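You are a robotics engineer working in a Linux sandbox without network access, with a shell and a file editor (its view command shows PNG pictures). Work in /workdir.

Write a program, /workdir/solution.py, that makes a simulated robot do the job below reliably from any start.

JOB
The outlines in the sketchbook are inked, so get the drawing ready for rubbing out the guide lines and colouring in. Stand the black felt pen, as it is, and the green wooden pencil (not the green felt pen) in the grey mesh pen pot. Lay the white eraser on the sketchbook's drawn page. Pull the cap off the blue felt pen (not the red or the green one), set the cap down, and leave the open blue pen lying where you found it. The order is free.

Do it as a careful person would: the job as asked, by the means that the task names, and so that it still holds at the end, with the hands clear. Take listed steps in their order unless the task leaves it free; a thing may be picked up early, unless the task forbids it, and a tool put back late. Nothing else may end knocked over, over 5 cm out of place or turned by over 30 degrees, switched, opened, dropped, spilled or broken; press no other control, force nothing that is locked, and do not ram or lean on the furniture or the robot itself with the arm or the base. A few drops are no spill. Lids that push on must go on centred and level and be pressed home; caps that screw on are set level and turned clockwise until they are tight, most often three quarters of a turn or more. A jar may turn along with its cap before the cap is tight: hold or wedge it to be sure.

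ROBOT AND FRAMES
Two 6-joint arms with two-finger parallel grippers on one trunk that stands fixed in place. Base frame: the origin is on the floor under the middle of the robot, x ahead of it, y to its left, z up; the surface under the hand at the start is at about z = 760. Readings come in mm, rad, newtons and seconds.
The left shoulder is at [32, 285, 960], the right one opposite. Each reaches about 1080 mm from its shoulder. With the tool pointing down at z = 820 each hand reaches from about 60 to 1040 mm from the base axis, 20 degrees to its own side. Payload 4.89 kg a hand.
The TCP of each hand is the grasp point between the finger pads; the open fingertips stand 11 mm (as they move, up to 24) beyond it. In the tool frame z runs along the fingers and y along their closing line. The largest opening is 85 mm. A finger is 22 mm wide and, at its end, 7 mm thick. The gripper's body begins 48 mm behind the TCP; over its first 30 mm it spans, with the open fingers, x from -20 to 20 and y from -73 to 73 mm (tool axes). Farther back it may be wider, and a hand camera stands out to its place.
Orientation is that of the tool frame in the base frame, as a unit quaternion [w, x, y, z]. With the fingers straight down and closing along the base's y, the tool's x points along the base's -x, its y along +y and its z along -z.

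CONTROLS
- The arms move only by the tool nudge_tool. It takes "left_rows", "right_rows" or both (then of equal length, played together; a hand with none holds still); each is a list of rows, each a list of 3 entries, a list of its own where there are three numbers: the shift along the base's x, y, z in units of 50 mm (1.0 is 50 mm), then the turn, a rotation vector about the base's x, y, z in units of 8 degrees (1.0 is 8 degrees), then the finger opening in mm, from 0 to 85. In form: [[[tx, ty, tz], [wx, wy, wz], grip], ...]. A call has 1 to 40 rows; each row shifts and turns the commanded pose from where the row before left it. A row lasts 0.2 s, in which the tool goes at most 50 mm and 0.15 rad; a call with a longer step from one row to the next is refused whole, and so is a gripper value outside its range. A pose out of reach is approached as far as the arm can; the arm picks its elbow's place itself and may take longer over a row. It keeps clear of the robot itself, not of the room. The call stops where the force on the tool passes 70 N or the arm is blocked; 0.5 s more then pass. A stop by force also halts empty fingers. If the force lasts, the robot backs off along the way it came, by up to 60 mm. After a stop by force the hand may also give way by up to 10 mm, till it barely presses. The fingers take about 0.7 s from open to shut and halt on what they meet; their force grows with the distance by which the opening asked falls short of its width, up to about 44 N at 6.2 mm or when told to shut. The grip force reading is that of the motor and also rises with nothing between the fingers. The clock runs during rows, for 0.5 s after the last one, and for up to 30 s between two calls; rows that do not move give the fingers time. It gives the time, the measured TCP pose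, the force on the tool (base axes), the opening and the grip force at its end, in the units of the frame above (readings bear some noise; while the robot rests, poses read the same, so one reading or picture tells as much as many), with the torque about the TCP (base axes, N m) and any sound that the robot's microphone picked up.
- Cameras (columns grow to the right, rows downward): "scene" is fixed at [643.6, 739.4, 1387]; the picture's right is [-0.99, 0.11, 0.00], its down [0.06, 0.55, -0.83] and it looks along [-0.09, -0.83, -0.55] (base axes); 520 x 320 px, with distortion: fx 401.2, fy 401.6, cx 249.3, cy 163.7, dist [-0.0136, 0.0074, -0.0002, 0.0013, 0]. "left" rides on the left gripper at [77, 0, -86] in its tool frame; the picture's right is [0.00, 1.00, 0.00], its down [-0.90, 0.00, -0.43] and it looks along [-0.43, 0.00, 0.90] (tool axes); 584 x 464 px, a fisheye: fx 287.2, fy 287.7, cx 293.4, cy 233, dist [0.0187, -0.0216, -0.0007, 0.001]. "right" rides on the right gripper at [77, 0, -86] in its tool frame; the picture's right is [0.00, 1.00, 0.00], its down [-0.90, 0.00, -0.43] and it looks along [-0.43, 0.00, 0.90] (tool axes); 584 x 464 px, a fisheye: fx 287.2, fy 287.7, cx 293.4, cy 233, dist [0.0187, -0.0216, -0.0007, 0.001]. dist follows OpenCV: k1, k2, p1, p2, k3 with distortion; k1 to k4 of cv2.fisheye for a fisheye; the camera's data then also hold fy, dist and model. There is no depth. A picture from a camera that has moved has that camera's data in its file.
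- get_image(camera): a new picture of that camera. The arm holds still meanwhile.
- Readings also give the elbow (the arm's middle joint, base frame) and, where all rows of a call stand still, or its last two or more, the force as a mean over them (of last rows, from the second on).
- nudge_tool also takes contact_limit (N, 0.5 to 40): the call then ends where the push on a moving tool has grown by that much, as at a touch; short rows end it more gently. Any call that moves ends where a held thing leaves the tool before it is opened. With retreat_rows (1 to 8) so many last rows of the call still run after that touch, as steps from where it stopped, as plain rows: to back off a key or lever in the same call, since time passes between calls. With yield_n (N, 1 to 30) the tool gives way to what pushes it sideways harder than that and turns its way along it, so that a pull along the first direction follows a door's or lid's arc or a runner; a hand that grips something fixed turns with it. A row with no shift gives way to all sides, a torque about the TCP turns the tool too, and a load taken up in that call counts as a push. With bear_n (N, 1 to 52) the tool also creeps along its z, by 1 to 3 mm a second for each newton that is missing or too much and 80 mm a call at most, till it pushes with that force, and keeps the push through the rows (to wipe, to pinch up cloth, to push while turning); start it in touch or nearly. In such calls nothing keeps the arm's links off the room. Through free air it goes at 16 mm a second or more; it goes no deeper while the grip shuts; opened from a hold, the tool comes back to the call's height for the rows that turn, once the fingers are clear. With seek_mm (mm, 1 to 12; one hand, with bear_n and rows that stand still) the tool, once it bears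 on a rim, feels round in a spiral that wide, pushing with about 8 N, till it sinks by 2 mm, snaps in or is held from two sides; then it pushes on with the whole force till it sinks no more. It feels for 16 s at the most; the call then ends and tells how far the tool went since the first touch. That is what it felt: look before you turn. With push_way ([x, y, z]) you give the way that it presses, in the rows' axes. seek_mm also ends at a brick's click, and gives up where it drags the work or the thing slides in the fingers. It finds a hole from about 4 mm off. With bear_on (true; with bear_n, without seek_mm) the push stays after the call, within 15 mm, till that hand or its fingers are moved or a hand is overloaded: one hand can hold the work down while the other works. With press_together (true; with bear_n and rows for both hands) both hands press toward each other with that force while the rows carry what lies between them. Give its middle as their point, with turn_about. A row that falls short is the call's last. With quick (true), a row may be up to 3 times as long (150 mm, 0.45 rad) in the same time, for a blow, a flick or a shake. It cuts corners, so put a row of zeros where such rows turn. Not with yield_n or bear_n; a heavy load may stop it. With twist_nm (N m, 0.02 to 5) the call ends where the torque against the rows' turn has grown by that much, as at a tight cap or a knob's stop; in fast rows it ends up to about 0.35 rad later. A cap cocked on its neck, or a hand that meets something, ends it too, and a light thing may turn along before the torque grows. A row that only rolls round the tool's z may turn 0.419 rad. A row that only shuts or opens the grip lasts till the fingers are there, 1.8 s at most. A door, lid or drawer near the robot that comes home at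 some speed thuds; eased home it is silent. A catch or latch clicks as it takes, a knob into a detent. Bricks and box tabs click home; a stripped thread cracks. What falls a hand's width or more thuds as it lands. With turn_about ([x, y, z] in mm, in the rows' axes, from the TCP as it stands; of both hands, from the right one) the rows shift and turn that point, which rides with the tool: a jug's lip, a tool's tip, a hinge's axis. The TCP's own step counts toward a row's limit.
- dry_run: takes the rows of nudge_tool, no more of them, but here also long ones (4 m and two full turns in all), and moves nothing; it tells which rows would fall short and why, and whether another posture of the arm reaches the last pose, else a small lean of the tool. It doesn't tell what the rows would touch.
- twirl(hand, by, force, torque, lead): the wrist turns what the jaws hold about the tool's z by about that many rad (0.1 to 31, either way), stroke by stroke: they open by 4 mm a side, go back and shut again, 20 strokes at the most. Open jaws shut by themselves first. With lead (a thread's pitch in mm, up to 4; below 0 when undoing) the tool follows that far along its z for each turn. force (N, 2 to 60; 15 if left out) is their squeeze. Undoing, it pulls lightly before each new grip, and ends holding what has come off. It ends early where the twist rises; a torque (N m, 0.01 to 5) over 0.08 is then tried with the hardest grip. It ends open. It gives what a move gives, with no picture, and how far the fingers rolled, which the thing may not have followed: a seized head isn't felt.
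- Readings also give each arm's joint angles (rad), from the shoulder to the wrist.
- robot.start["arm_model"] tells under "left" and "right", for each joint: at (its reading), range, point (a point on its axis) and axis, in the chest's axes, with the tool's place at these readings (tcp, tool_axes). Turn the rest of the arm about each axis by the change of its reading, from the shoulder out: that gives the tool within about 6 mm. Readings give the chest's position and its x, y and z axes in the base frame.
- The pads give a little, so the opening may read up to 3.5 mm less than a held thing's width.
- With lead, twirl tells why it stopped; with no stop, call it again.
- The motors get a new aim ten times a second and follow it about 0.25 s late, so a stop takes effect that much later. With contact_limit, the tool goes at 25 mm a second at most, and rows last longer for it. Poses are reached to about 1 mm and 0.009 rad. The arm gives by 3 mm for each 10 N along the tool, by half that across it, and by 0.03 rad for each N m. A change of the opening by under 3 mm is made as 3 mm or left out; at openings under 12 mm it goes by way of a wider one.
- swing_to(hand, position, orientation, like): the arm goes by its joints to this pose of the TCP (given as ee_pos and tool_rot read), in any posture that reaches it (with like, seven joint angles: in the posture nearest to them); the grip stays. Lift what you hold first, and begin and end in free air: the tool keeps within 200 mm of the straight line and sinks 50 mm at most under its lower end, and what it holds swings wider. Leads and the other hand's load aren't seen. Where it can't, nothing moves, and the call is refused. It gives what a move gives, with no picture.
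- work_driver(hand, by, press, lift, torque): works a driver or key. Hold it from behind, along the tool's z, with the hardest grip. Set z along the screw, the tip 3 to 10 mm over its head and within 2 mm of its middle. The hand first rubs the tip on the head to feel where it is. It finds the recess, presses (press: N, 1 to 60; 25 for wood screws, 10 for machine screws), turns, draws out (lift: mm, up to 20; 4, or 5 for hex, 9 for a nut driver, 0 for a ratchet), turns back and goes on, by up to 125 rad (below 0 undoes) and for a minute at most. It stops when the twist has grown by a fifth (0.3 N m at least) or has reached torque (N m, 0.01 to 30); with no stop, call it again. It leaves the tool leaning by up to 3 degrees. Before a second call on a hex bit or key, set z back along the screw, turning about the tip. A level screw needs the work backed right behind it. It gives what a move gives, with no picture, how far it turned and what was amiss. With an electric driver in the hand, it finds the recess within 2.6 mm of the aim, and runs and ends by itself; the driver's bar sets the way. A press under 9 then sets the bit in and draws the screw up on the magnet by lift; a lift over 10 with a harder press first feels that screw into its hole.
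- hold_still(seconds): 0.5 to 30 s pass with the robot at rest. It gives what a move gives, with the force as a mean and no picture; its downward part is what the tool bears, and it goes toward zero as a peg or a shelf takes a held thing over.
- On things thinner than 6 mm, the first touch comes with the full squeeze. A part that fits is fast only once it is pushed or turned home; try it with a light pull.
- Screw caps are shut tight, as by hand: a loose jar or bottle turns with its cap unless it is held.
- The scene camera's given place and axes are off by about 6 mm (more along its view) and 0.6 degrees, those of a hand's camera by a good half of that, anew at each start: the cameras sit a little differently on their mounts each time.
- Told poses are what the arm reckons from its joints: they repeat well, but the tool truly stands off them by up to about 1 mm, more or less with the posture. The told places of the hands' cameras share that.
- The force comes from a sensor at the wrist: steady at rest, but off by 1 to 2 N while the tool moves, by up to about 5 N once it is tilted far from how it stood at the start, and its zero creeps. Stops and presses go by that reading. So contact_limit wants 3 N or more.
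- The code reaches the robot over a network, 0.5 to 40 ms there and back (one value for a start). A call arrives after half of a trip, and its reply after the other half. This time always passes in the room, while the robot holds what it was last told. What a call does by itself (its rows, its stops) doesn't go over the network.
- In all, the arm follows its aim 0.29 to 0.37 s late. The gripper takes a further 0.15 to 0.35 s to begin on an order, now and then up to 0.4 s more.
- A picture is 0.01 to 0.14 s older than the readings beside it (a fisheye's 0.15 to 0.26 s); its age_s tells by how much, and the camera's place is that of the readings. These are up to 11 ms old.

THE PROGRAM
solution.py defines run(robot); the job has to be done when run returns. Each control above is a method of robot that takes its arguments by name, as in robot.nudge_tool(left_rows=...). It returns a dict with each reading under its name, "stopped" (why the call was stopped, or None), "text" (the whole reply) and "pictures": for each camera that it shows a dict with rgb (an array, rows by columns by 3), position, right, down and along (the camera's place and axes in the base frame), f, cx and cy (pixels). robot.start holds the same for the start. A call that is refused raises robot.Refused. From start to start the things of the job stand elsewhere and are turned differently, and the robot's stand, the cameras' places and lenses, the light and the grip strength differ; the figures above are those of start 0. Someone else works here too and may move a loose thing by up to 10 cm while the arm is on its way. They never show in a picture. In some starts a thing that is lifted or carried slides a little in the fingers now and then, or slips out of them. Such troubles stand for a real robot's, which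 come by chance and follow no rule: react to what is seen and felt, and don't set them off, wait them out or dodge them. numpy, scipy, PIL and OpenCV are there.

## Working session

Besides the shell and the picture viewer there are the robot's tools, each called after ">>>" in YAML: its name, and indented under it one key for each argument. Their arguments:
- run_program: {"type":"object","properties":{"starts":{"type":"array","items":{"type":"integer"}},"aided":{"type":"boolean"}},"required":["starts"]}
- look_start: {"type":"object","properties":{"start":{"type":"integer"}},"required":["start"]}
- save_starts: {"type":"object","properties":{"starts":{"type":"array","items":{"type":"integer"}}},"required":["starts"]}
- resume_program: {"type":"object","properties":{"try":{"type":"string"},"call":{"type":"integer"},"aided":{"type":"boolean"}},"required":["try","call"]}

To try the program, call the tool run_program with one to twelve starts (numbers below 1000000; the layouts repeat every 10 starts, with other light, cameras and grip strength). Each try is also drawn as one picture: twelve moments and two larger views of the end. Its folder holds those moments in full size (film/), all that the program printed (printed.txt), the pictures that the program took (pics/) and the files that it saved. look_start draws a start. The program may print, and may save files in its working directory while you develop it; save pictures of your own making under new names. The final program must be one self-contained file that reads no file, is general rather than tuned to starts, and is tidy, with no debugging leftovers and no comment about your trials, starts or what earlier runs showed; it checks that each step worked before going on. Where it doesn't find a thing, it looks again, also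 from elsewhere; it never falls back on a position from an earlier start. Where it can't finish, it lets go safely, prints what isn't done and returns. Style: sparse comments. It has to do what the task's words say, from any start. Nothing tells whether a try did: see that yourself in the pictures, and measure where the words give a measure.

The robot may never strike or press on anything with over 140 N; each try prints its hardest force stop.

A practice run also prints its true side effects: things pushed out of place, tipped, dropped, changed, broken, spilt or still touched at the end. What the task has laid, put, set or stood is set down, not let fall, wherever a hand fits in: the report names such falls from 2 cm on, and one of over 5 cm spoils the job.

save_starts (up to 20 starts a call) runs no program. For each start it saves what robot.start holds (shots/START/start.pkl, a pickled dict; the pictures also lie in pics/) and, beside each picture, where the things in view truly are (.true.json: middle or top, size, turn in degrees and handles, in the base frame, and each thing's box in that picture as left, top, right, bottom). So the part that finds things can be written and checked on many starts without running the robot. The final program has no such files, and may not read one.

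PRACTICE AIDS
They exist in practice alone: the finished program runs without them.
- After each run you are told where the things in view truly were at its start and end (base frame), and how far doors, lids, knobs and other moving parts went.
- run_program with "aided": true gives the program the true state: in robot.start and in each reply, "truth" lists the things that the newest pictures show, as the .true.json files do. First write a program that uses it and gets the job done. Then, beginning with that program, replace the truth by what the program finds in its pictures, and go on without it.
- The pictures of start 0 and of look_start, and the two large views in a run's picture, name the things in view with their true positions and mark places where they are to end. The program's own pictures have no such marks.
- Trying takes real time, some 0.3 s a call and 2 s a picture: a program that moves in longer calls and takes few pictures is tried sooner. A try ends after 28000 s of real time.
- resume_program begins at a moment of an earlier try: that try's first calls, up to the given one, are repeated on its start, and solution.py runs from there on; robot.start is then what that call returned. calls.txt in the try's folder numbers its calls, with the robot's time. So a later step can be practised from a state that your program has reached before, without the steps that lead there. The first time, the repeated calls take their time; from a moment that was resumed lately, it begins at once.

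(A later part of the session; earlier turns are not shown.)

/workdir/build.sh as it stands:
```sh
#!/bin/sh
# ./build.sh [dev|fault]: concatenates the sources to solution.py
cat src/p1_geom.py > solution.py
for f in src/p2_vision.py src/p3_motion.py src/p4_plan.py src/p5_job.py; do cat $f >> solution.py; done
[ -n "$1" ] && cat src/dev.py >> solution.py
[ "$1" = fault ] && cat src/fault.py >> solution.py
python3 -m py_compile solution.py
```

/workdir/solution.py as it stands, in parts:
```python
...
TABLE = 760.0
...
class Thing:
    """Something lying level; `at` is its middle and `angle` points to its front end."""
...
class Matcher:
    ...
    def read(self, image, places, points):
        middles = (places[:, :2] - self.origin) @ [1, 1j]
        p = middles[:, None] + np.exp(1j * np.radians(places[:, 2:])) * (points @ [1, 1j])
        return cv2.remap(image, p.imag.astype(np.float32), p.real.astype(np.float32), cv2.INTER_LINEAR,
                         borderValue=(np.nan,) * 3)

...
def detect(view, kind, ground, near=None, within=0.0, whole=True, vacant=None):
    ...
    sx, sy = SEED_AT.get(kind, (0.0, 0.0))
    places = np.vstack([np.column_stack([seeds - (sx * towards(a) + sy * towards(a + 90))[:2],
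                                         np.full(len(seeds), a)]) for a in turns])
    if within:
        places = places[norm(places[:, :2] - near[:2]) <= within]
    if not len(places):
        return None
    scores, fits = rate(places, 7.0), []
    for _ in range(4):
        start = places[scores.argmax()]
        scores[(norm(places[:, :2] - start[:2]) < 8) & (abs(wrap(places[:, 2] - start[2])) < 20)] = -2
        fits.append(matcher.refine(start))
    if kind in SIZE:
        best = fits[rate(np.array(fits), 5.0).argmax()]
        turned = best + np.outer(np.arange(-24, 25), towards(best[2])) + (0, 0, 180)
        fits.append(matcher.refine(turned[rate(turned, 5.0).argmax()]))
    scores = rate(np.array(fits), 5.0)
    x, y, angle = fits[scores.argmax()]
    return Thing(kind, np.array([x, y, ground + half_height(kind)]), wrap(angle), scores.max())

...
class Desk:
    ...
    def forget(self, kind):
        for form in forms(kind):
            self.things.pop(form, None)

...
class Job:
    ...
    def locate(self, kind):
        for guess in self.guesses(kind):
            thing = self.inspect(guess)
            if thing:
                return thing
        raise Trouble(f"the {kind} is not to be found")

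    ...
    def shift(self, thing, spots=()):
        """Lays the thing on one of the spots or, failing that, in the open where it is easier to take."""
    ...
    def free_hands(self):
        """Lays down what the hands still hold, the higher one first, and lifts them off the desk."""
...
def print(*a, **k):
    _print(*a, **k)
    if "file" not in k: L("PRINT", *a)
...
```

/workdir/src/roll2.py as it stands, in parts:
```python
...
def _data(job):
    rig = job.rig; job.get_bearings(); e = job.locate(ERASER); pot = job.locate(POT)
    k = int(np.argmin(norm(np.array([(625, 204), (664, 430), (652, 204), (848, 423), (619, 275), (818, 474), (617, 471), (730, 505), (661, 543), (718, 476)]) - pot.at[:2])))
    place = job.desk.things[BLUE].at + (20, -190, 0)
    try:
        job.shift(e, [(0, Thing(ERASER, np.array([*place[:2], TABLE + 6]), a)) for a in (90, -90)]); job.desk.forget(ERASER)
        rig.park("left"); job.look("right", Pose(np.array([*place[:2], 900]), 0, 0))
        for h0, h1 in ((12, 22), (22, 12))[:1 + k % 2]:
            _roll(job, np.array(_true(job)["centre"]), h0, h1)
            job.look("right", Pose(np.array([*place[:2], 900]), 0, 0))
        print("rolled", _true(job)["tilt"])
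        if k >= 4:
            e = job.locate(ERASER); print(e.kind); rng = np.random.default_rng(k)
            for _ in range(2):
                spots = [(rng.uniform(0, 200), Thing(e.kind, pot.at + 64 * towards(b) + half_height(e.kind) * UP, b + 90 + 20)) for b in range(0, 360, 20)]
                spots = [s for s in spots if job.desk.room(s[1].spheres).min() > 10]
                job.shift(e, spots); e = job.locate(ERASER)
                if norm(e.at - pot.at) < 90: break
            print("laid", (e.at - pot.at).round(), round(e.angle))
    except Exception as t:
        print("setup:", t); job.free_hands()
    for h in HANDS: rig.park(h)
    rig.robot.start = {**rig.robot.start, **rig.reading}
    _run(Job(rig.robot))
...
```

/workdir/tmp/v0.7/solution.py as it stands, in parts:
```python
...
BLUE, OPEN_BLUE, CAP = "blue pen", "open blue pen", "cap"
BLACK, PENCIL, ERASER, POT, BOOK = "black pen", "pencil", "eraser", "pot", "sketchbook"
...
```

View /workdir/runs/013_start66/film.png

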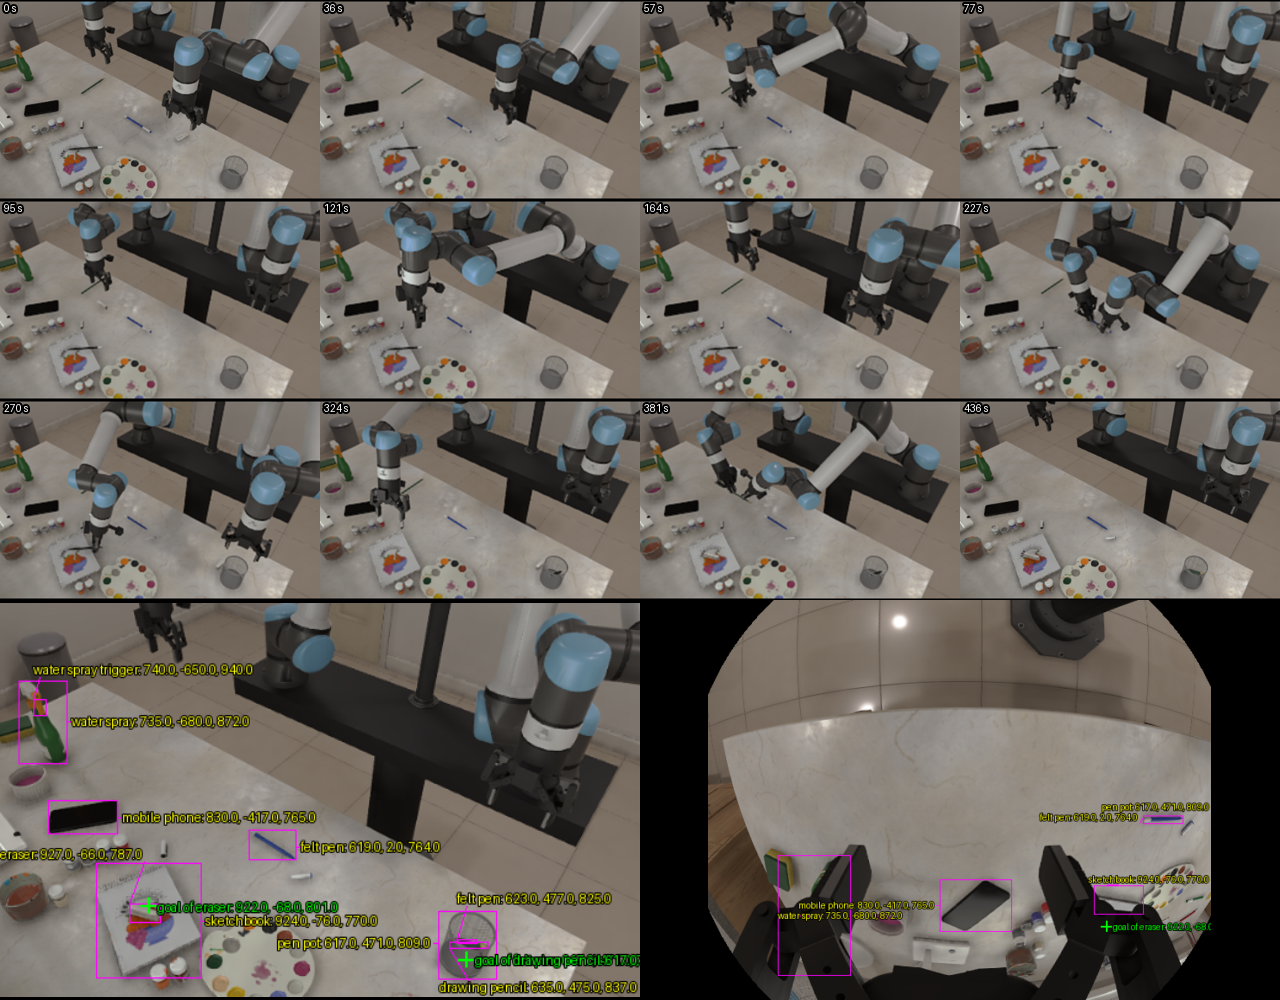

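```bash
cd /workdir && ./build.sh && awk 'length>120' solution.py && python3 -m pyflakes solution.py 2>&1 | head; diff tmp/solution_v010.py solution.py | grep '^>' | cut -c1-140; wc -l solution.py
```

```text
python3.13: No module named pyflakes
> BLACK, PENCIL, CAP, POT, BOOK = "black pen", "pencil", "cap", "pot", "sketchbook"
> BLUES = BLUE, OPEN_BLUE = "blue pen", "open blue pen"
> ERASERS = ERASER, BLANK, EDGEWISE = "eraser", "upturned eraser", "eraser on its edge"
>         PENCIL: (-85.0, 85.0, 7.0, 7.0), ERASER: (-31.0, 31.0, 22.0, 12.0),
>         BLANK: (-31.0, 31.0, 22.0, 12.0), EDGEWISE: (-31.0, 31.0, 12.0, 22.0)}
>     return next((family for family in (BLUES, ERASERS) if kind in family), (kind,))
> def slab(half):
>     ends = end(-30, -1, LIGHT, 0.08, half - 4), end(30, 1, LIGHT, 0.08, half - 4)
>     return having(*sides(-30, 30, half, LIGHT, 0.08, 2), *ends, faint=True)
> 
> 
>     ERASER: slab(11) + [edge((-22, 3 * s), (0, 3 * s), (0, s), -LIGHT, 0.1, 8, 6) for s in (-1, 1)],
>     BLANK: slab(11),
>     EDGEWISE: slab(6),
> GREY = {BLACK: (np.linspace((-45, 0), (45, 0), 12), 0.2), POT: (ring(0, 20, TINT, 0).points, 0.12),
>         **dict.fromkeys(ERASERS, (np.linspace((-26, 0), (26, 0), 12), 0.1))}
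> ENOUGH = {BLUE: 0.6, OPEN_BLUE: 0.8, BLACK: 0.6, PENCIL: 0.6, POT: 0.55, BOOK: 0.45, **dict.fromkeys(ERASERS, 0.65)}
> PLAIN = (BLANK, EDGEWISE)
>     if kind in (*BLUES, PENCIL):
>     if kind in PLAIN:
>         return morph(channel(image, LIGHT), cv2.MORPH_TOPHAT, 41) > 0.08
>         z = ground + half_height(kind) * (2 if kind in ERASERS else 1)
> def detect(view, kind, ground, near=None, within=0.0, whole=True, vacant=None):
>     """The best match for a thing that rests at the height `ground`, anywhere or `within` of `near`.
>     What is known by its outline alone counts for less, and only at `vacant` places."""
> 
>     def rate(places, apart):
>         return matcher.score(places, apart) * (0.75 * vacant(places[:, :2]) if kind in PLAIN else 1)
> 
>     turns = range(0, 180, 10) if kind in PLAIN else range(0, 360, {POT: 360, ERASER: 10}.get(kind, 4))
>                                          np.full(len(seeds), a)]) for a in turns])
>     scores, fits = rate(places, 7.0), []
>         best = fits[rate(np.array(fits), 5.0).argmax()]
>         fits.append(matcher.refine(turned[rate(turned, 5.0).argmax()]))
>     scores = rate(np.array(fits), 5.0)
>         self.chart()
>         self.bulky = cv2.morphologyEx(clutter, cv2.MORPH_OPEN, cv2.getStructuringElement(cv2.MORPH_ELLIPSE, (15, 15)))
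>     def index(self, points):
>         return tuple(np.clip((points[:, :2] - DESK[::2]) / CELL, 0, np.subtract(self.votes.shape, 1)).astype(int).T)
> 
>         return self.space[self.index(points)]
> 
>     def vacant(self, points):
>         """Whether nothing large is known to stand at each point."""
>         free = self.bulky[self.index(points)] == 0
>         return free & (norm(points - self.things[POT].at[:2]) > POT_RADIUS) if POT in self.things else free
>                 cost = length + (heights - line[:, 2]).mean() * (length / 15 if self.load[hand] else 1)
>         pads, rest, by_pot = body[:PADS], body[PADS:], gap(body, self.desk.tall())
>         margin = min(gap(pads, self.desk.flat(*but)) - 3, (rest[:, 2] - rest[:, 3]).min() - TABLE - 6,
>                      gap(rest, self.desk.flat(*(kind for kind in but if kind != BOOK))) - 3)
>         if margin < 0 or by_pot < 2:
>             return np.inf
>         crowding = np.max(low[:, 3] + 5 - self.desk.room(low), initial=0) + 200 * (by_pot < 8)
>         return (3 * max(0, 12 - margin, 20 - by_pot) + crowding + 0.5 * abs(pose.lean)
>     def page_spots(self, kind):
>         others = self.desk.flat(kind, BOOK)
>             spot = Thing(kind, book.point(along, across) + half_height(kind) * UP, book.angle + turn)
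>         turns = (0, 180, 90, -90) if thing.kind in ERASERS else (0, 180)
>         book, search = self.desk.things.get(BOOK), partial(detect, view, vacant=self.desk.vacant)
>         found = [search(form, PAGE if kind == BOOK else TABLE, near, within) for form in forms(kind)]
>             found += [search(form, PAGE, near if within else book.at, within or 130) for form in forms(kind)]
>         found_again = any(old.kind in forms(thing.kind) and norm(old.at - thing.at) < 10 for old in self.doubted)
>         self.shift(eraser, self.plan.page_spots(eraser.kind))
1414 solution.py
```

```bash
cd /workdir && cp solution.py tmp/solution_v014.py
```

```text
(no output)
```

>>> run_program:
  starts: [5120,48210,91731,260442,7753,604184,38865,129906,774017,55328,402979,816540]

```text
start 5120: the program ran to its end; ended at 321 s after 137 calls; force stops 0; side effects: none; picture: runs/014_start5120/film.png
truly, at the start (base frame, mm): felt pen middle [868.0, -109.0, 781.0], turned -137.0 degrees; pen pot top [625.0, 204.0, 764.0], turned 10.0 degrees; drawing pencil middle [555.0, -400.0, 764.0], turned -90.0 degrees; eraser middle [546.0, 220.0, 766.0], turned -78.0 degrees; sketchbook middle [924.0, -126.0, 770.0], turned -111.0 degrees; felt pen middle [621.0, -49.0, 765.0], turned 0.0 degrees; pen pot middle [625.0, 204.0, 809.0], turned 10.0 degrees; pen cap middle [781.0, -232.0, 765.0], turned -43.0 degrees; paint jar lid middle [838.0, -302.0, 799.0], turned -73.0 degrees; red paint jar middle [838.0, -302.0, 781.0], turned -73.0 degrees; pen cap middle [621.0, 19.0, 765.0], turned 0.0 degrees; paint jar lid middle [871.0, -320.0, 799.0], turned -113.0 degrees; mobile phone middle [830.0, -467.0, 765.0], turned -127.0 degrees; violet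 paint jar middle [871.0, -320.0, 781.0], turned -113.0 degrees; water spray trigger middle [740.0, -700.0, 940.0], turned to -0.0 degrees (shut 0.0, open 20.0); paint jar lid middle [907.0, -336.0, 766.0], turned -70.0 degrees
truly, at the end (base frame, mm): felt pen middle [629.0, 212.0, 826.0], turned -2.0 degrees; pen pot top [625.0, 204.0, 764.0], turned 10.0 degrees; drawing pencil middle [646.0, 209.0, 838.0], turned 33.0 degrees; eraser middle [922.0, -121.0, 782.0], turned 9.0 degrees; sketchbook middle [924.0, -126.0, 770.0], turned -111.0 degrees; felt pen middle [625.0, -49.0, 764.0], turned 179.0 degrees; pen pot middle [625.0, 204.0, 809.0], turned 10.0 degrees; water spray trigger middle [740.0, -700.0, 940.0], turned to -0.0 degrees (shut 0.0, open 20.0); water spray middle [735.0, -730.0, 872.0], turned -100.0 degrees; mobile phone middle [830.0, -467.0, 765.0], turned -127.0 degrees
truly, parts that move: water spray trigger turns from 0 (shut) to 20 (open) degrees: -0 at the start, -0 to -0 on the way, -0 at the end; lamp head turns from 0 (shut) to 75 (open) degrees: -0 at the start, -0 to -0 on the way, -0 at the end; painted page turns from 0 (shut) to 181 (open) degrees: -0 at the start, -0 to -0 on the way, -0 at the end; second page turns from 0 (shut) to 181 (open) degrees: -0 at the start, -0 to -0 on the way, -0 at the end; third page turns from 0 (shut) to 181 (open) degrees: -0 at the start, -0 to -0 on the way, -0 at the end
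laying the eraser on the page: the eraser slipped out of the right hand
Done.

start 48210: the program ran to its end; ended at 325 s after 132 calls; force stops 0; side effects: none; picture: runs/014_start48210/film.png
truly, at the start (base frame, mm): felt pen middle [868.0, -109.0, 781.0], turned -137.0 degrees; pen pot top [625.0, 204.0, 764.0], turned 10.0 degrees; drawing pencil middle [555.0, -400.0, 764.0], turned -90.0 degrees; eraser middle [546.0, 220.0, 766.0], turned -78.0 degrees; sketchbook middle [924.0, -126.0, 770.0], turned -111.0 degrees; felt pen middle [621.0, -49.0, 765.0], turned 0.0 degrees; pen pot middle [625.0, 204.0, 809.0], turned 10.0 degrees; paint jar lid middle [838.0, -302.0, 799.0], turned -73.0 degrees; pen cap middle [781.0, -232.0, 765.0], turned -43.0 degrees; red paint jar middle [838.0, -302.0, 781.0], turned -73.0 degrees; paint jar lid middle [871.0, -320.0, 799.0], turned -113.0 degrees; violet paint jar middle [871.0, -320.0, 781.0], turned -113.0 degrees; mobile phone middle [830.0, -467.0, 765.0], turned -127.0 degrees; pen cap middle [621.0, 19.0, 765.0], turned 0.0 degrees; paint jar lid middle [907.0, -336.0, 766.0], turned -70.0 degrees; paint palette middle [863.0, 122.0, 764.0], turned -90.0 degrees
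truly, at the end (base frame, mm): felt pen middle [627.0, 213.0, 826.0], turned -18.0 degrees; pen pot top [625.0, 204.0, 764.0], turned 10.0 degrees; drawing pencil middle [641.0, 213.0, 836.0], turned 16.0 degrees; eraser middle [928.0, -117.0, 782.0], turned -172.0 degrees; sketchbook middle [924.0, -126.0, 770.0], turned -111.0 degrees; felt pen middle [626.0, -49.0, 764.0], turned 178.0 degrees; pen pot middle [625.0, 204.0, 809.0], turned 10.0 degrees; water spray trigger middle [740.0, -700.0, 940.0], turned to -0.0 degrees (shut 0.0, open 20.0); water spray middle [735.0, -730.0, 872.0], turned -100.0 degrees; mobile phone middle [830.0, -467.0, 765.0], turned -127.0 degrees
truly, parts that move: lamp head turns from 0 (shut) to 75 (open) degrees: -0 at the start, -0 to -0 on the way, -0 at the end; painted page turns from 0 (shut) to 181 (open) degrees: -0 at the start, -0 to -0 on the way, -0 at the end; third page turns from 0 (shut) to 181 (open) degrees: -0 at the start, -0 to -0 on the way, -0 at the end; second page turns from 0 (shut) to 181 (open) degrees: -0 at the start, -0 to -0 on the way, -0 at the end; water spray trigger turns from 0 (shut) to 20 (open) degrees: -0 at the start, -0 to -0 on the way, -0 at the end; phone volume key slides from 0 (shut) to 1 (open) mm: -0 at the start, -0 to -0 on the way, -0 at the end
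laying the eraser on the page: the eraser is no longer where it was
Done.

start 91731: the program ran to its end; ended at 300 s after 128 calls; force stops 0; side effects: none; picture: runs/014_start91731/film.png
truly, at the start (base frame, mm): felt pen middle [868.0, -109.0, 781.0], turned -137.0 degrees; pen pot top [664.0, 430.0, 764.0], turned 151.0 degrees; drawing pencil middle [555.0, -400.0, 764.0], turned -90.0 degrees; eraser middle [610.0, 284.0, 766.0], turned -134.0 degrees; sketchbook middle [924.0, -126.0, 770.0], turned -111.0 degrees; felt pen middle [621.0, -49.0, 765.0], turned 0.0 degrees; paint jar lid middle [838.0, -302.0, 799.0], turned -73.0 degrees; pen cap middle [781.0, -232.0, 765.0], turned -43.0 degrees; pen pot middle [664.0, 430.0, 809.0], turned 151.0 degrees; red paint jar middle [838.0, -302.0, 781.0], turned -73.0 degrees; paint jar lid middle [871.0, -320.0, 799.0], turned -113.0 degrees; pen cap middle [621.0, 19.0, 765.0], turned 0.0 degrees; violet paint jar middle [871.0, -320.0, 781.0], turned -113.0 degrees; mobile phone middle [830.0, -467.0, 765.0], turned -127.0 degrees; paint jar lid middle [907.0, -336.0, 766.0], turned -70.0 degrees; lamp head middle [1024.0, -402.0, 1002.0], turned to -0.0 degrees (shut 0.0, open 75.0)
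truly, at the end (base frame, mm): felt pen middle [674.0, 425.0, 826.0], turned 56.0 degrees; pen pot top [664.0, 430.0, 764.0], turned 151.0 degrees; drawing pencil middle [679.0, 438.0, 836.0], turned 107.0 degrees; eraser middle [933.0, -116.0, 782.0], turned -171.0 degrees; sketchbook middle [924.0, -126.0, 770.0], turned -111.0 degrees; felt pen middle [630.0, -48.0, 764.0], turned 179.0 degrees; pen pot middle [664.0, 430.0, 809.0], turned 151.0 degrees; water spray trigger middle [740.0, -700.0, 940.0], turned to -0.0 degrees (shut 0.0, open 20.0); water spray middle [735.0, -730.0, 872.0], turned -100.0 degrees; mobile phone middle [830.0, -467.0, 765.0], turned -127.0 degrees
truly, parts that move: lamp head turns from 0 (shut) to 75 (open) degrees: -0 at the start, -0 to -0 on the way, -0 at the end; painted page turns from 0 (shut) to 181 (open) degrees: -0 at the start, -0 to -0 on the way, -0 at the end; second page turns from 0 (shut) to 181 (open) degrees: -0 at the start, -0 to -0 on the way, -0 at the end; third page turns from 0 (shut) to 181 (open) degrees: -0 at the start, -0 to -0 on the way, -0 at the end; water spray trigger turns from 0 (shut) to 20 (open) degrees: -0 at the start, -0 to -0 on the way, -0 at the end
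laying the eraser on the page: the eraser is no longer where it was
Done.

start 260442: the program ran to its end; ended at 304 s after 125 calls; force stops 0; side effects: none; picture: runs/014_start260442/film.png
truly, at the start (base frame, mm): felt pen middle [918.0, -59.0, 781.0], turned -137.0 degrees; pen pot top [652.0, 204.0, 764.0], turned -172.0 degrees; drawing pencil middle [605.0, -350.0, 764.0], turned -90.0 degrees; eraser middle [745.0, 145.0, 766.0], turned 175.0 degrees; sketchbook middle [974.0, -76.0, 770.0], turned -111.0 degrees; felt pen middle [671.0, 1.0, 765.0], turned 0.0 degrees; pen pot middle [652.0, 204.0, 809.0], turned -172.0 degrees; pen cap middle [671.0, 69.0, 765.0], turned 0.0 degrees; pen cap middle [831.0, -182.0, 765.0], turned -43.0 degrees; paint jar lid middle [888.0, -252.0, 799.0], turned -73.0 degrees; red paint jar middle [888.0, -252.0, 781.0], turned -73.0 degrees; paint jar lid middle [921.0, -270.0, 799.0], turned -113.0 degrees; paint palette middle [913.0, 172.0, 764.0], turned -90.0 degrees; violet paint jar middle [921.0, -270.0, 781.0], turned -113.0 degrees
truly, at the end (base frame, mm): felt pen middle [658.0, 210.0, 825.0], turned 13.0 degrees; pen pot top [652.0, 204.0, 764.0], turned -172.0 degrees; drawing pencil middle [669.0, 207.0, 837.0], turned -67.0 degrees; eraser middle [973.0, -68.0, 782.0], turned 109.0 degrees; sketchbook middle [974.0, -76.0, 770.0], turned -111.0 degrees; felt pen middle [674.0, 2.0, 765.0], turned 179.0 degrees; water spray trigger middle [790.0, -650.0, 940.0], turned to -0.0 degrees (shut 0.0, open 20.0); pen pot middle [652.0, 204.0, 809.0], turned -172.0 degrees; water spray middle [785.0, -680.0, 872.0], turned -100.0 degrees
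truly, parts that move: water spray trigger turns from 0 (shut) to 20 (open) degrees: -0 at the start, -0 to -0 on the way, -0 at the end; lamp head turns from 0 (shut) to 75 (open) degrees: -0 at the start, -0 to -0 on the way, -0 at the end; painted page turns from 0 (shut) to 181 (open) degrees: -0 at the start, -0 to -0 on the way, -0 at the end; second page turns from 0 (shut) to 181 (open) degrees: -0 at the start, -0 to -0 on the way, -0 at the end; third page turns from 0 (shut) to 181 (open) degrees: -0 at the start, -0 to -0 on the way, -0 at the end
Done.

start 7753: the program ran to its end; ended at 277 s after 116 calls; force stops 0; side effects: none; picture: runs/014_start7753/film.png
truly, at the start (base frame, mm): felt pen middle [918.0, -59.0, 781.0], turned -137.0 degrees; pen pot top [848.0, 423.0, 764.0], turned -161.0 degrees; drawing pencil middle [605.0, -350.0, 764.0], turned -90.0 degrees; eraser middle [799.0, -72.0, 766.0], turned -95.0 degrees; sketchbook middle [974.0, -76.0, 770.0], turned -111.0 degrees; felt pen middle [671.0, 1.0, 765.0], turned 0.0 degrees; pen cap middle [671.0, 69.0, 765.0], turned 0.0 degrees; paint palette middle [913.0, 172.0, 764.0], turned -90.0 degrees; pen pot middle [848.0, 423.0, 809.0], turned -161.0 degrees; paint jar lid middle [1017.0, 81.0, 799.0], turned -82.0 degrees; pen cap middle [831.0, -182.0, 765.0], turned -43.0 degrees; brown paint jar middle [1017.0, 81.0, 781.0], turned -82.0 degrees; paint jar lid middle [888.0, -252.0, 799.0], turned -73.0 degrees; paint jar lid middle [1048.0, 64.0, 799.0], turned -114.0 degrees
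truly, at the end (base frame, mm): felt pen middle [867.0, 430.0, 831.0], turned -2.0 degrees; pen pot top [848.0, 423.0, 764.0], turned -161.0 degrees; drawing pencil middle [850.0, 439.0, 836.0], turned 143.0 degrees; eraser middle [971.0, -70.0, 782.0], turned -151.0 degrees; sketchbook middle [974.0, -76.0, 770.0], turned -111.0 degrees; felt pen middle [663.0, 2.0, 764.0], turned -2.0 degrees; water spray trigger middle [790.0, -650.0, 940.0], turned to -0.0 degrees (shut 0.0, open 20.0); water spray middle [785.0, -680.0, 872.0], turned -100.0 degrees; pen pot middle [848.0, 423.0, 809.0], turned -161.0 degrees
truly, parts that move: water spray trigger turns from 0 (shut) to 20 (open) degrees: -0 at the start, -0 to -0 on the way, -0 at the end; painted page turns from 0 (shut) to 181 (open) degrees: -0 at the start, -0 to -0 on the way, -0 at the end; second page turns from 0 (shut) to 181 (open) degrees: -0 at the start, -0 to -0 on the way, -0 at the end; third page turns from 0 (shut) to 181 (open) degrees: -0 at the start, -0 to -0 on the way, -0 at the end
Done.

start 604184: the program ran to its end; ended at 311 s after 125 calls; force stops 0; side effects: none; picture: runs/014_start604184/film.png
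truly, at the start (base frame, mm): felt pen middle [918.0, -9.0, 781.0], turned -137.0 degrees; pen pot top [619.0, 275.0, 764.0], turned -84.0 degrees; drawing pencil middle [605.0, -300.0, 764.0], turned -90.0 degrees; eraser middle [763.0, 264.0, 766.0], turned -81.0 degrees; sketchbook middle [974.0, -26.0, 770.0], turned -111.0 degrees; felt pen middle [671.0, 51.0, 765.0], turned 0.0 degrees; pen pot middle [619.0, 275.0, 809.0], turned -84.0 degrees; pen cap middle [671.0, 119.0, 765.0], turned 0.0 degrees; pen cap middle [831.0, -132.0, 765.0], turned -43.0 degrees; paint jar lid middle [888.0, -202.0, 799.0], turned -73.0 degrees; red paint jar middle [888.0, -202.0, 781.0], turned -73.0 degrees; paint jar lid middle [921.0, -220.0, 799.0], turned -113.0 degrees
truly, at the end (base frame, mm): felt pen middle [624.0, 281.0, 825.0], turned -11.0 degrees; pen pot top [619.0, 275.0, 764.0], turned -84.0 degrees; drawing pencil middle [637.0, 278.0, 837.0], turned -47.0 degrees; eraser middle [972.0, -21.0, 782.0], turned -31.0 degrees; sketchbook middle [974.0, -26.0, 770.0], turned -111.0 degrees; felt pen middle [673.0, 51.0, 765.0], turned 178.0 degrees; pen pot middle [619.0, 275.0, 809.0], turned -84.0 degrees; water spray trigger middle [790.0, -600.0, 940.0], turned to -0.0 degrees (shut 0.0, open 20.0); water spray middle [785.0, -630.0, 872.0], turned -100.0 degrees
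truly, parts that move: water spray trigger turns from 0 (shut) to 20 (open) degrees: -0 at the start, -0 to -0 on the way, -0 at the end; painted page turns from 0 (shut) to 181 (open) degrees: -0 at the start, -0 to -0 on the way, -0 at the end; second page turns from 0 (shut) to 181 (open) degrees: -0 at the start, -0 to -0 on the way, -0 at the end; third page turns from 0 (shut) to 181 (open) degrees: -0 at the start, -0 to -0 on the way, -0 at the end
Done.

start 38865: the program ran to its end; ended at 351 s after 148 calls; force stops 0; side effects: none; picture: runs/014_start38865/film.png
truly, at the start (base frame, mm): felt pen middle [918.0, -9.0, 781.0], turned -137.0 degrees; pen pot top [818.0, 474.0, 764.0], turned 62.0 degrees; drawing pencil middle [605.0, -300.0, 764.0], turned -90.0 degrees; eraser middle [671.0, 195.0, 766.0], turned 37.0 degrees; sketchbook middle [974.0, -26.0, 770.0], turned -111.0 degrees; felt pen middle [671.0, 51.0, 765.0], turned 0.0 degrees; pen cap middle [671.0, 119.0, 765.0], turned 0.0 degrees; pen cap middle [831.0, -132.0, 765.0], turned -43.0 degrees; paint jar lid middle [888.0, -202.0, 799.0], turned -73.0 degrees
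truly, at the end (base frame, mm): felt pen middle [834.0, 485.0, 831.0], turned -62.0 degrees; pen pot top [818.0, 474.0, 764.0], turned 62.0 degrees; drawing pencil middle [838.0, 474.0, 837.0], turned 113.0 degrees; eraser middle [969.0, -18.0, 782.0], turned 28.0 degrees; sketchbook middle [974.0, -26.0, 770.0], turned -111.0 degrees; felt pen middle [677.0, 51.0, 764.0], turned 178.0 degrees; water spray trigger middle [790.0, -600.0, 940.0], turned to -0.0 degrees (shut 0.0, open 20.0); water spray middle [785.0, -630.0, 872.0], turned -100.0 degrees; pen pot middle [818.0, 474.0, 809.0], turned 62.0 degrees
truly, parts that move: water spray trigger turns from 0 (shut) to 20 (open) degrees: -0 at the start, -0 to -0 on the way, -0 at the end; lamp head turns from 0 (shut) to 75 (open) degrees: -0 at the start, -0 to -0 on the way, -0 at the end; painted page turns from 0 (shut) to 181 (open) degrees: -0 at the start, -0 to -0 on the way, -0 at the end; second page turns from 0 (shut) to 181 (open) degrees: -0 at the start, -0 to -0 on the way, -0 at the end; third page turns from 0 (shut) to 181 (open) degrees: -0 at the start, -0 to -0 on the way, -0 at the end
laying the eraser on the page: the eraser is no longer where it was
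Done.

start 129906: the program ran to its end; ended at 276 s after 117 calls; force stops 0; side effects: none; picture: runs/014_start129906/film.png
truly, at the start (base frame, mm): felt pen middle [868.0, -59.0, 781.0], turned -137.0 degrees; pen pot top [617.0, 471.0, 764.0], turned -17.0 degrees; drawing pencil middle [555.0, -350.0, 764.0], turned -90.0 degrees; eraser middle [561.0, 215.0, 766.0], turned 163.0 degrees; sketchbook middle [924.0, -76.0, 770.0], turned -111.0 degrees; felt pen middle [621.0, 1.0, 765.0], turned 0.0 degrees; pen pot middle [617.0, 471.0, 809.0], turned -17.0 degrees; pen cap middle [781.0, -182.0, 765.0], turned -43.0 degrees; paint jar lid middle [838.0, -252.0, 799.0], turned -73.0 degrees; red paint jar middle [838.0, -252.0, 781.0], turned -73.0 degrees; pen cap middle [621.0, 69.0, 765.0], turned 0.0 degrees; paint palette middle [863.0, 172.0, 764.0], turned -90.0 degrees; paint jar lid middle [871.0, -270.0, 799.0], turned -113.0 degrees; violet paint jar middle [871.0, -270.0, 781.0], turned -113.0 degrees; pen cap middle [977.0, 382.0, 765.0], turned 172.0 degrees; paint jar lid middle [907.0, -286.0, 766.0], turned -70.0 degrees
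truly, at the end (base frame, mm): felt pen middle [622.0, 480.0, 826.0], turned -39.0 degrees; pen pot top [617.0, 471.0, 764.0], turned -17.0 degrees; drawing pencil middle [635.0, 476.0, 837.0], turned 58.0 degrees; eraser middle [930.0, -65.0, 782.0], turned -171.0 degrees; sketchbook middle [924.0, -76.0, 770.0], turned -111.0 degrees; felt pen middle [617.0, 2.0, 765.0], turned -2.0 degrees; pen pot middle [617.0, 471.0, 809.0], turned -17.0 degrees; water spray trigger middle [740.0, -650.0, 940.0], turned to -0.0 degrees (shut 0.0, open 20.0); water spray middle [735.0, -680.0, 872.0], turned -100.0 degrees; mobile phone middle [830.0, -417.0, 765.0], turned -127.0 degrees
truly, parts that move: water spray trigger turns from 0 (shut) to 20 (open) degrees: -0 at the start, -0 to -0 on the way, -0 at the end; lamp head turns from 0 (shut) to 75 (open) degrees: -0 at the start, -0 to -0 on the way, -0 at the end; painted page turns from 0 (shut) to 181 (open) degrees: -0 at the start, -0 to -0 on the way, -0 at the end; second page turns from 0 (shut) to 181 (open) degrees: -0 at the start, -0 to -0 on the way, -0 at the end; third page turns from 0 (shut) to 181 (open) degrees: -0 at the start, -0 to -0 on the way, -0 at the end
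Done.

start 774017: the program ran to its end; ended at 320 s after 132 calls; force stops 0; side effects: none; picture: runs/014_start774017/film.png
truly, at the start (base frame, mm): felt pen middle [968.0, -9.0, 781.0], turned -137.0 degrees; pen pot top [730.0, 505.0, 764.0], turned 140.0 degrees; drawing pencil middle [655.0, -300.0, 764.0], turned -90.0 degrees; eraser middle [780.0, -40.0, 766.0], turned 71.0 degrees; sketchbook middle [1024.0, -26.0, 770.0], turned -111.0 degrees; felt pen middle [721.0, 51.0, 765.0], turned 0.0 degrees; pen cap middle [721.0, 119.0, 765.0], turned 0.0 degrees; pen pot middle [730.0, 505.0, 809.0], turned 140.0 degrees; pen cap middle [881.0, -132.0, 765.0], turned -43.0 degrees; paint palette middle [963.0, 222.0, 764.0], turned -90.0 degrees; paint jar lid middle [938.0, -202.0, 799.0], turned -73.0 degrees
truly, at the end (base frame, mm): felt pen middle [749.0, 510.0, 831.0], turned -8.0 degrees; pen pot top [730.0, 505.0, 764.0], turned 140.0 degrees; drawing pencil middle [749.0, 522.0, 843.0], turned 50.0 degrees; eraser middle [1011.0, -13.0, 782.0], turned 29.0 degrees; sketchbook middle [1024.0, -26.0, 770.0], turned -111.0 degrees; felt pen middle [726.0, 51.0, 764.0], turned 178.0 degrees; pen pot middle [730.0, 505.0, 809.0], turned 140.0 degrees; water spray middle [835.0, -630.0, 872.0], turned -100.0 degrees
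truly, parts that move: water spray trigger turns from 0 (shut) to 20 (open) degrees: -0 at the start, -0 to -0 on the way, -0 at the end; painted page turns from 0 (shut) to 181 (open) degrees: -0 at the start, -0 to -0 on the way, -0 at the end; second page turns from 0 (shut) to 181 (open) degrees: -0 at the start, -0 to -0 on the way, -0 at the end; third page turns from 0 (shut) to 181 (open) degrees: -0 at the start, -0 to -0 on the way, -0 at the end
Done.

start 55328: the program ran to its end; ended at 287 s after 117 calls; force stops 0; side effects: none; picture: runs/014_start55328/film.png
truly, at the start (base frame, mm): felt pen middle [918.0, -59.0, 781.0], turned -137.0 degrees; pen pot top [661.0, 543.0, 764.0], turned -11.0 degrees; drawing pencil middle [605.0, -350.0, 764.0], turned -90.0 degrees; eraser middle [596.0, 99.0, 766.0], turned -39.0 degrees; sketchbook middle [974.0, -76.0, 770.0], turned -111.0 degrees; felt pen middle [671.0, 1.0, 765.0], turned 0.0 degrees; pen pot middle [661.0, 543.0, 809.0], turned -11.0 degrees; pen cap middle [831.0, -182.0, 765.0], turned -43.0 degrees; pen cap middle [671.0, 69.0, 765.0], turned 0.0 degrees; paint jar lid middle [888.0, -252.0, 799.0], turned -73.0 degrees; red paint jar middle [888.0, -252.0, 781.0], turned -73.0 degrees; paint jar lid middle [921.0, -270.0, 799.0], turned -113.0 degrees; violet paint jar middle [921.0, -270.0, 781.0], turned -113.0 degrees; paint palette middle [913.0, 172.0, 764.0], turned -90.0 degrees; mobile phone middle [880.0, -417.0, 765.0], turned -127.0 degrees; paint jar lid middle [957.0, -286.0, 766.0], turned -70.0 degrees
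truly, at the end (base frame, mm): felt pen middle [670.0, 543.0, 825.0], turned 26.0 degrees; pen pot top [661.0, 543.0, 764.0], turned -11.0 degrees; drawing pencil middle [674.0, 556.0, 837.0], turned 56.0 degrees; eraser middle [974.0, -70.0, 782.0], turned -152.0 degrees; sketchbook middle [974.0, -76.0, 770.0], turned -111.0 degrees; felt pen middle [675.0, 1.0, 764.0], turned 178.0 degrees; pen pot middle [661.0, 543.0, 809.0], turned -11.0 degrees; water spray trigger middle [790.0, -650.0, 940.0], turned to -0.0 degrees (shut 0.0, open 20.0); water spray middle [785.0, -680.0, 872.0], turned -100.0 degrees
truly, parts that move: water spray trigger turns from 0 (shut) to 20 (open) degrees: -0 at the start, -0 to -0 on the way, -0 at the end; painted page turns from 0 (shut) to 181 (open) degrees: -0 at the start, -0 to -0 on the way, -0 at the end; second page turns from 0 (shut) to 181 (open) degrees: -0 at the start, -0 to -0 on the way, -0 at the end; third page turns from 0 (shut) to 181 (open) degrees: -0 at the start, -0 to -0 on the way, -0 at the end
Done.

start 402979: the program ran to its end; ended at 273 s after 116 calls; force stops 0; side effects: none; picture: runs/014_start402979/film.png
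truly, at the start (base frame, mm): felt pen middle [918.0, -109.0, 781.0], turned -137.0 degrees; pen pot top [718.0, 476.0, 764.0], turned 104.0 degrees; drawing pencil middle [605.0, -400.0, 764.0], turned -90.0 degrees; eraser middle [750.0, -139.0, 766.0], turned -26.0 degrees; sketchbook middle [974.0, -126.0, 770.0], turned -111.0 degrees; felt pen middle [671.0, -49.0, 765.0], turned 0.0 degrees; pen cap middle [671.0, 19.0, 765.0], turned 0.0 degrees; pen pot middle [718.0, 476.0, 809.0], turned 104.0 degrees; paint jar lid middle [888.0, -302.0, 799.0], turned -73.0 degrees; pen cap middle [831.0, -232.0, 765.0], turned -43.0 degrees; paint palette middle [913.0, 122.0, 764.0], turned -90.0 degrees; red paint jar middle [888.0, -302.0, 781.0], turned -73.0 degrees; water spray trigger middle [790.0, -700.0, 940.0], turned to -0.0 degrees (shut 0.0, open 20.0); paint jar lid middle [921.0, -320.0, 799.0], turned -113.0 degrees; mobile phone middle [880.0, -467.0, 765.0], turned -127.0 degrees; violet paint jar middle [921.0, -320.0, 781.0], turned -113.0 degrees
truly, at the end (base frame, mm): felt pen middle [737.0, 482.0, 831.0], turned -6.0 degrees; pen pot top [718.0, 476.0, 764.0], turned 104.0 degrees; drawing pencil middle [744.0, 473.0, 843.0], turned 60.0 degrees; eraser middle [973.0, -114.0, 782.0], turned 9.0 degrees; sketchbook middle [974.0, -126.0, 770.0], turned -111.0 degrees; felt pen middle [675.0, -49.0, 764.0], turned 179.0 degrees; pen pot middle [718.0, 476.0, 809.0], turned 104.0 degrees; water spray trigger middle [790.0, -700.0, 940.0], turned to -0.0 degrees (shut 0.0, open 20.0)
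truly, parts that move: water spray trigger turns from 0 (shut) to 20 (open) degrees: -0 at the start, -0 to -0 on the way, -0 at the end; painted page turns from 0 (shut) to 181 (open) degrees: -0 at the start, -0 to -0 on the way, -0 at the end; second page turns from 0 (shut) to 181 (open) degrees: -0 at the start, -0 to -0 on the way, -0 at the end; third page turns from 0 (shut) to 181 (open) degrees: -0 at the start, -0 to -0 on the way, -0 at the end
Done.

start 816540: the program ran to its end; ended at 295 s after 122 calls; force stops 0; side effects: none; picture: runs/014_start816540/film.png
truly, at the start (base frame, mm): felt pen middle [868.0, -109.0, 781.0], turned -137.0 degrees; pen pot top [625.0, 204.0, 764.0], turned 10.0 degrees; drawing pencil middle [555.0, -400.0, 764.0], turned -90.0 degrees; eraser middle [546.0, 220.0, 766.0], turned -78.0 degrees; sketchbook middle [924.0, -126.0, 770.0], turned -111.0 degrees; felt pen middle [621.0, -49.0, 765.0], turned 0.0 degrees; pen pot middle [625.0, 204.0, 809.0], turned 10.0 degrees; paint jar lid middle [838.0, -302.0, 799.0], turned -73.0 degrees; paint palette middle [863.0, 122.0, 764.0], turned -90.0 degrees; water spray trigger middle [740.0, -700.0, 940.0], turned to -0.0 degrees (shut 0.0, open 20.0); pen cap middle [621.0, 19.0, 765.0], turned 0.0 degrees; paint jar lid middle [871.0, -320.0, 799.0], turned -113.0 degrees; red paint jar middle [838.0, -302.0, 781.0], turned -73.0 degrees; mobile phone middle [830.0, -467.0, 765.0], turned -127.0 degrees; pen cap middle [781.0, -232.0, 765.0], turned -43.0 degrees; violet paint jar middle [871.0, -320.0, 781.0], turned -113.0 degrees
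truly, at the end (base frame, mm): felt pen middle [635.0, 214.0, 828.0], turned -6.0 degrees; pen pot top [625.0, 204.0, 764.0], turned 10.0 degrees; drawing pencil middle [618.0, 221.0, 837.0], turned 17.0 degrees; eraser middle [923.0, -123.0, 782.0], turned 9.0 degrees; sketchbook middle [924.0, -126.0, 770.0], turned -111.0 degrees; felt pen middle [626.0, -49.0, 764.0], turned 179.0 degrees; pen pot middle [625.0, 204.0, 809.0], turned 10.0 degrees; water spray trigger middle [740.0, -700.0, 940.0], turned to -0.0 degrees (shut 0.0, open 20.0); water spray middle [735.0, -730.0, 872.0], turned -100.0 degrees; mobile phone middle [830.0, -467.0, 765.0], turned -127.0 degrees
truly, parts that move: water spray trigger turns from 0 (shut) to 20 (open) degrees: -0 at the start, -0 to -0 on the way, -0 at the end; lamp head turns from 0 (shut) to 75 (open) degrees: -0 at the start, -0 to -0 on the way, -0 at the end; painted page turns from 0 (shut) to 181 (open) degrees: -0 at the start, -0 to -0 on the way, -0 at the end; second page turns from 0 (shut) to 181 (open) degrees: -0 at the start, -0 to -0 on the way, -0 at the end; third page turns from 0 (shut) to 181 (open) degrees: -0 at the start, -0 to -0 on the way, -0 at the end; phone volume key slides from 0 (shut) to 1 (open) mm: -0 at the start, -0 to -0 on the way, -0 at the end
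Done.
```

```bash
cd /workdir && cat > endpics.py <<'E'
import sys,cv2,numpy as np,glob
rows=[]
for run in sorted(glob.glob(f'runs/{sys.argv[1]}_*')):
    fs=sorted(glob.glob(run+'/pics/*.png'));T=[]
    for i in (-5,-2,-1):
        t=cv2.imread(fs[i])[40:300,162:422];t=cv2.resize(t,(215,215),interpolation=cv2.INTER_AREA);T.append(t)
    r=np.hstack(T);cv2.putText(r,run.split('start')[1],(3,14),0,.5,(0,0,255));rows.append(r)
while len(rows)%2: rows.append(0*rows[0])
cv2.imwrite('tmp/m.png',np.vstack([np.hstack(rows[i:i+2]) for i in range(0,len(rows),2)]))
E
python3 endpics.py 014
```

```text
(no output)
```

View /workdir/tmp/m.png

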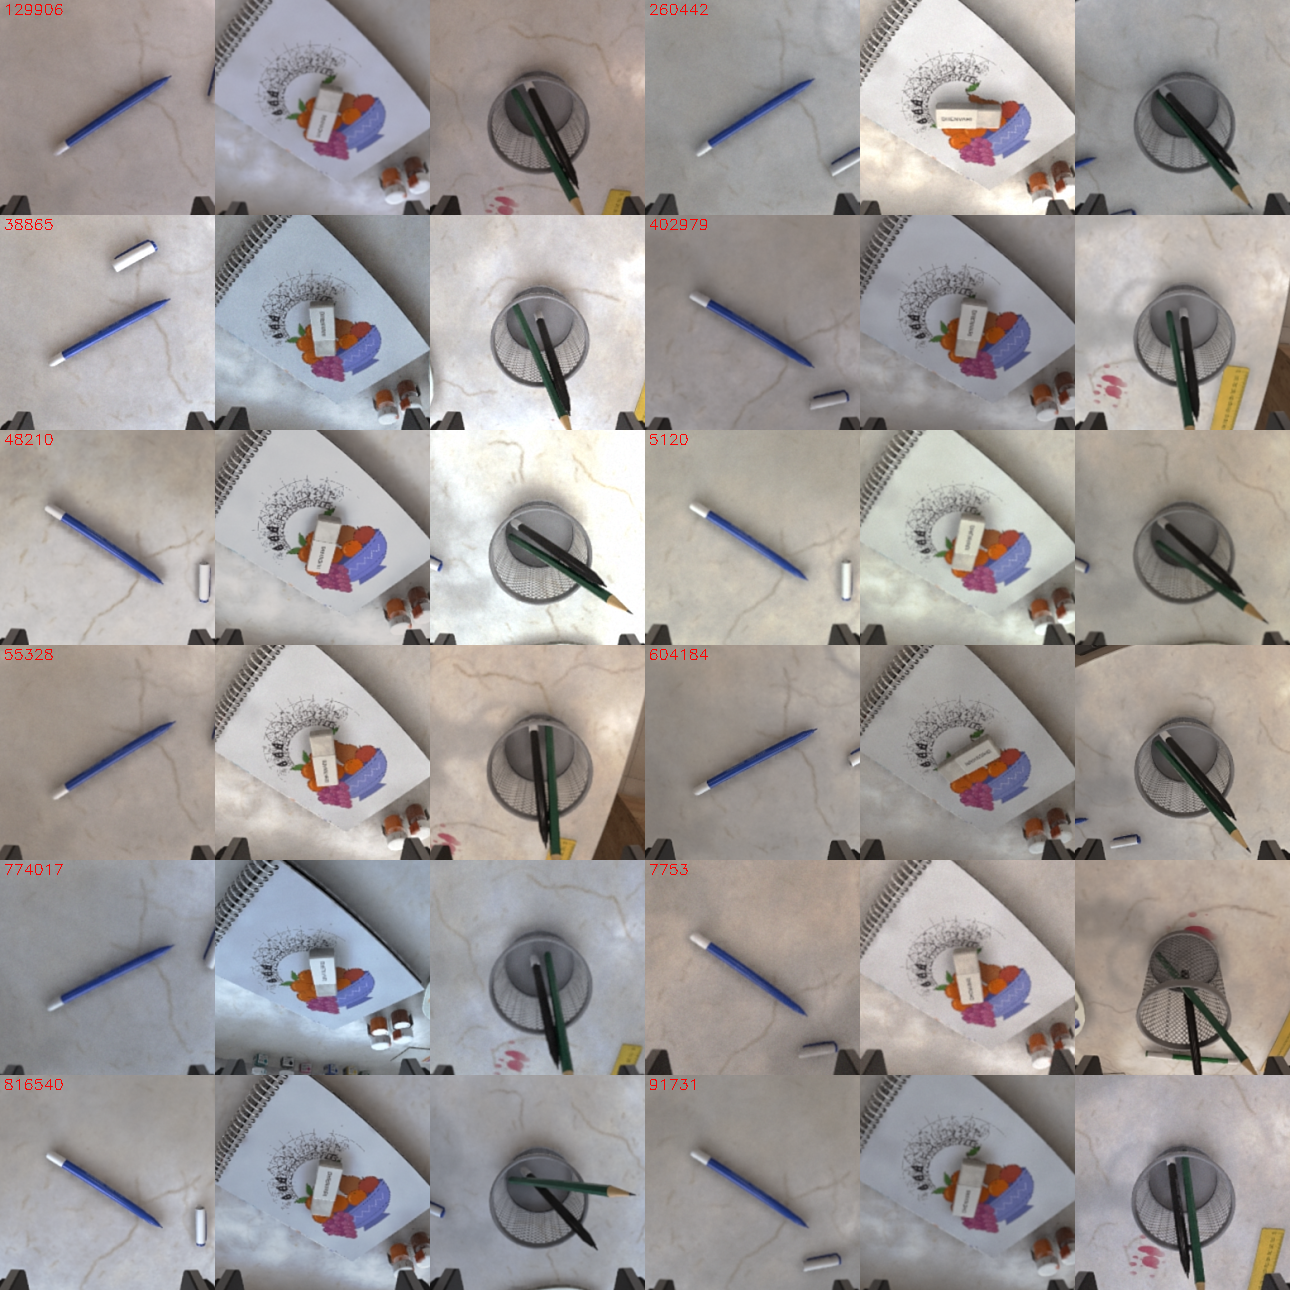

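```bash
cd /workdir && python3 - <<'E'
s=open('src/roll2.py').read()
s=s.replace('''        job.shift(e, [(0, Thing(ERASER, np.array([*place[:2], TABLE + 6]), a)) for a in (90, -90)]); job.desk.forget(ERASER)
''','''        for _ in range(4):
            try: job.shift(job.locate(ERASER), [(0, Thing(ERASER, np.array([*place[:2], TABLE + 6]), a)) for a in (90, -90)]); job.desk.forget(ERASER); break
            except Trouble as t: print("setup:", t); job.free_hands()
''').replace('place = job.desk.things[BLUE].at + (20, -190, 0)','place = np.array([650.0, job.desk.things[BLUE].at[1] - 190, 0])').replace('[:1 + k % 2]','').replace('if k >= 4','if k % 2')
open('src/roll2.py','w').write(s)
E
./build.sh dev && cat src/roll2.py >> solution.py && python3 -m py_compile solution.py
```

```text
(no output)
```

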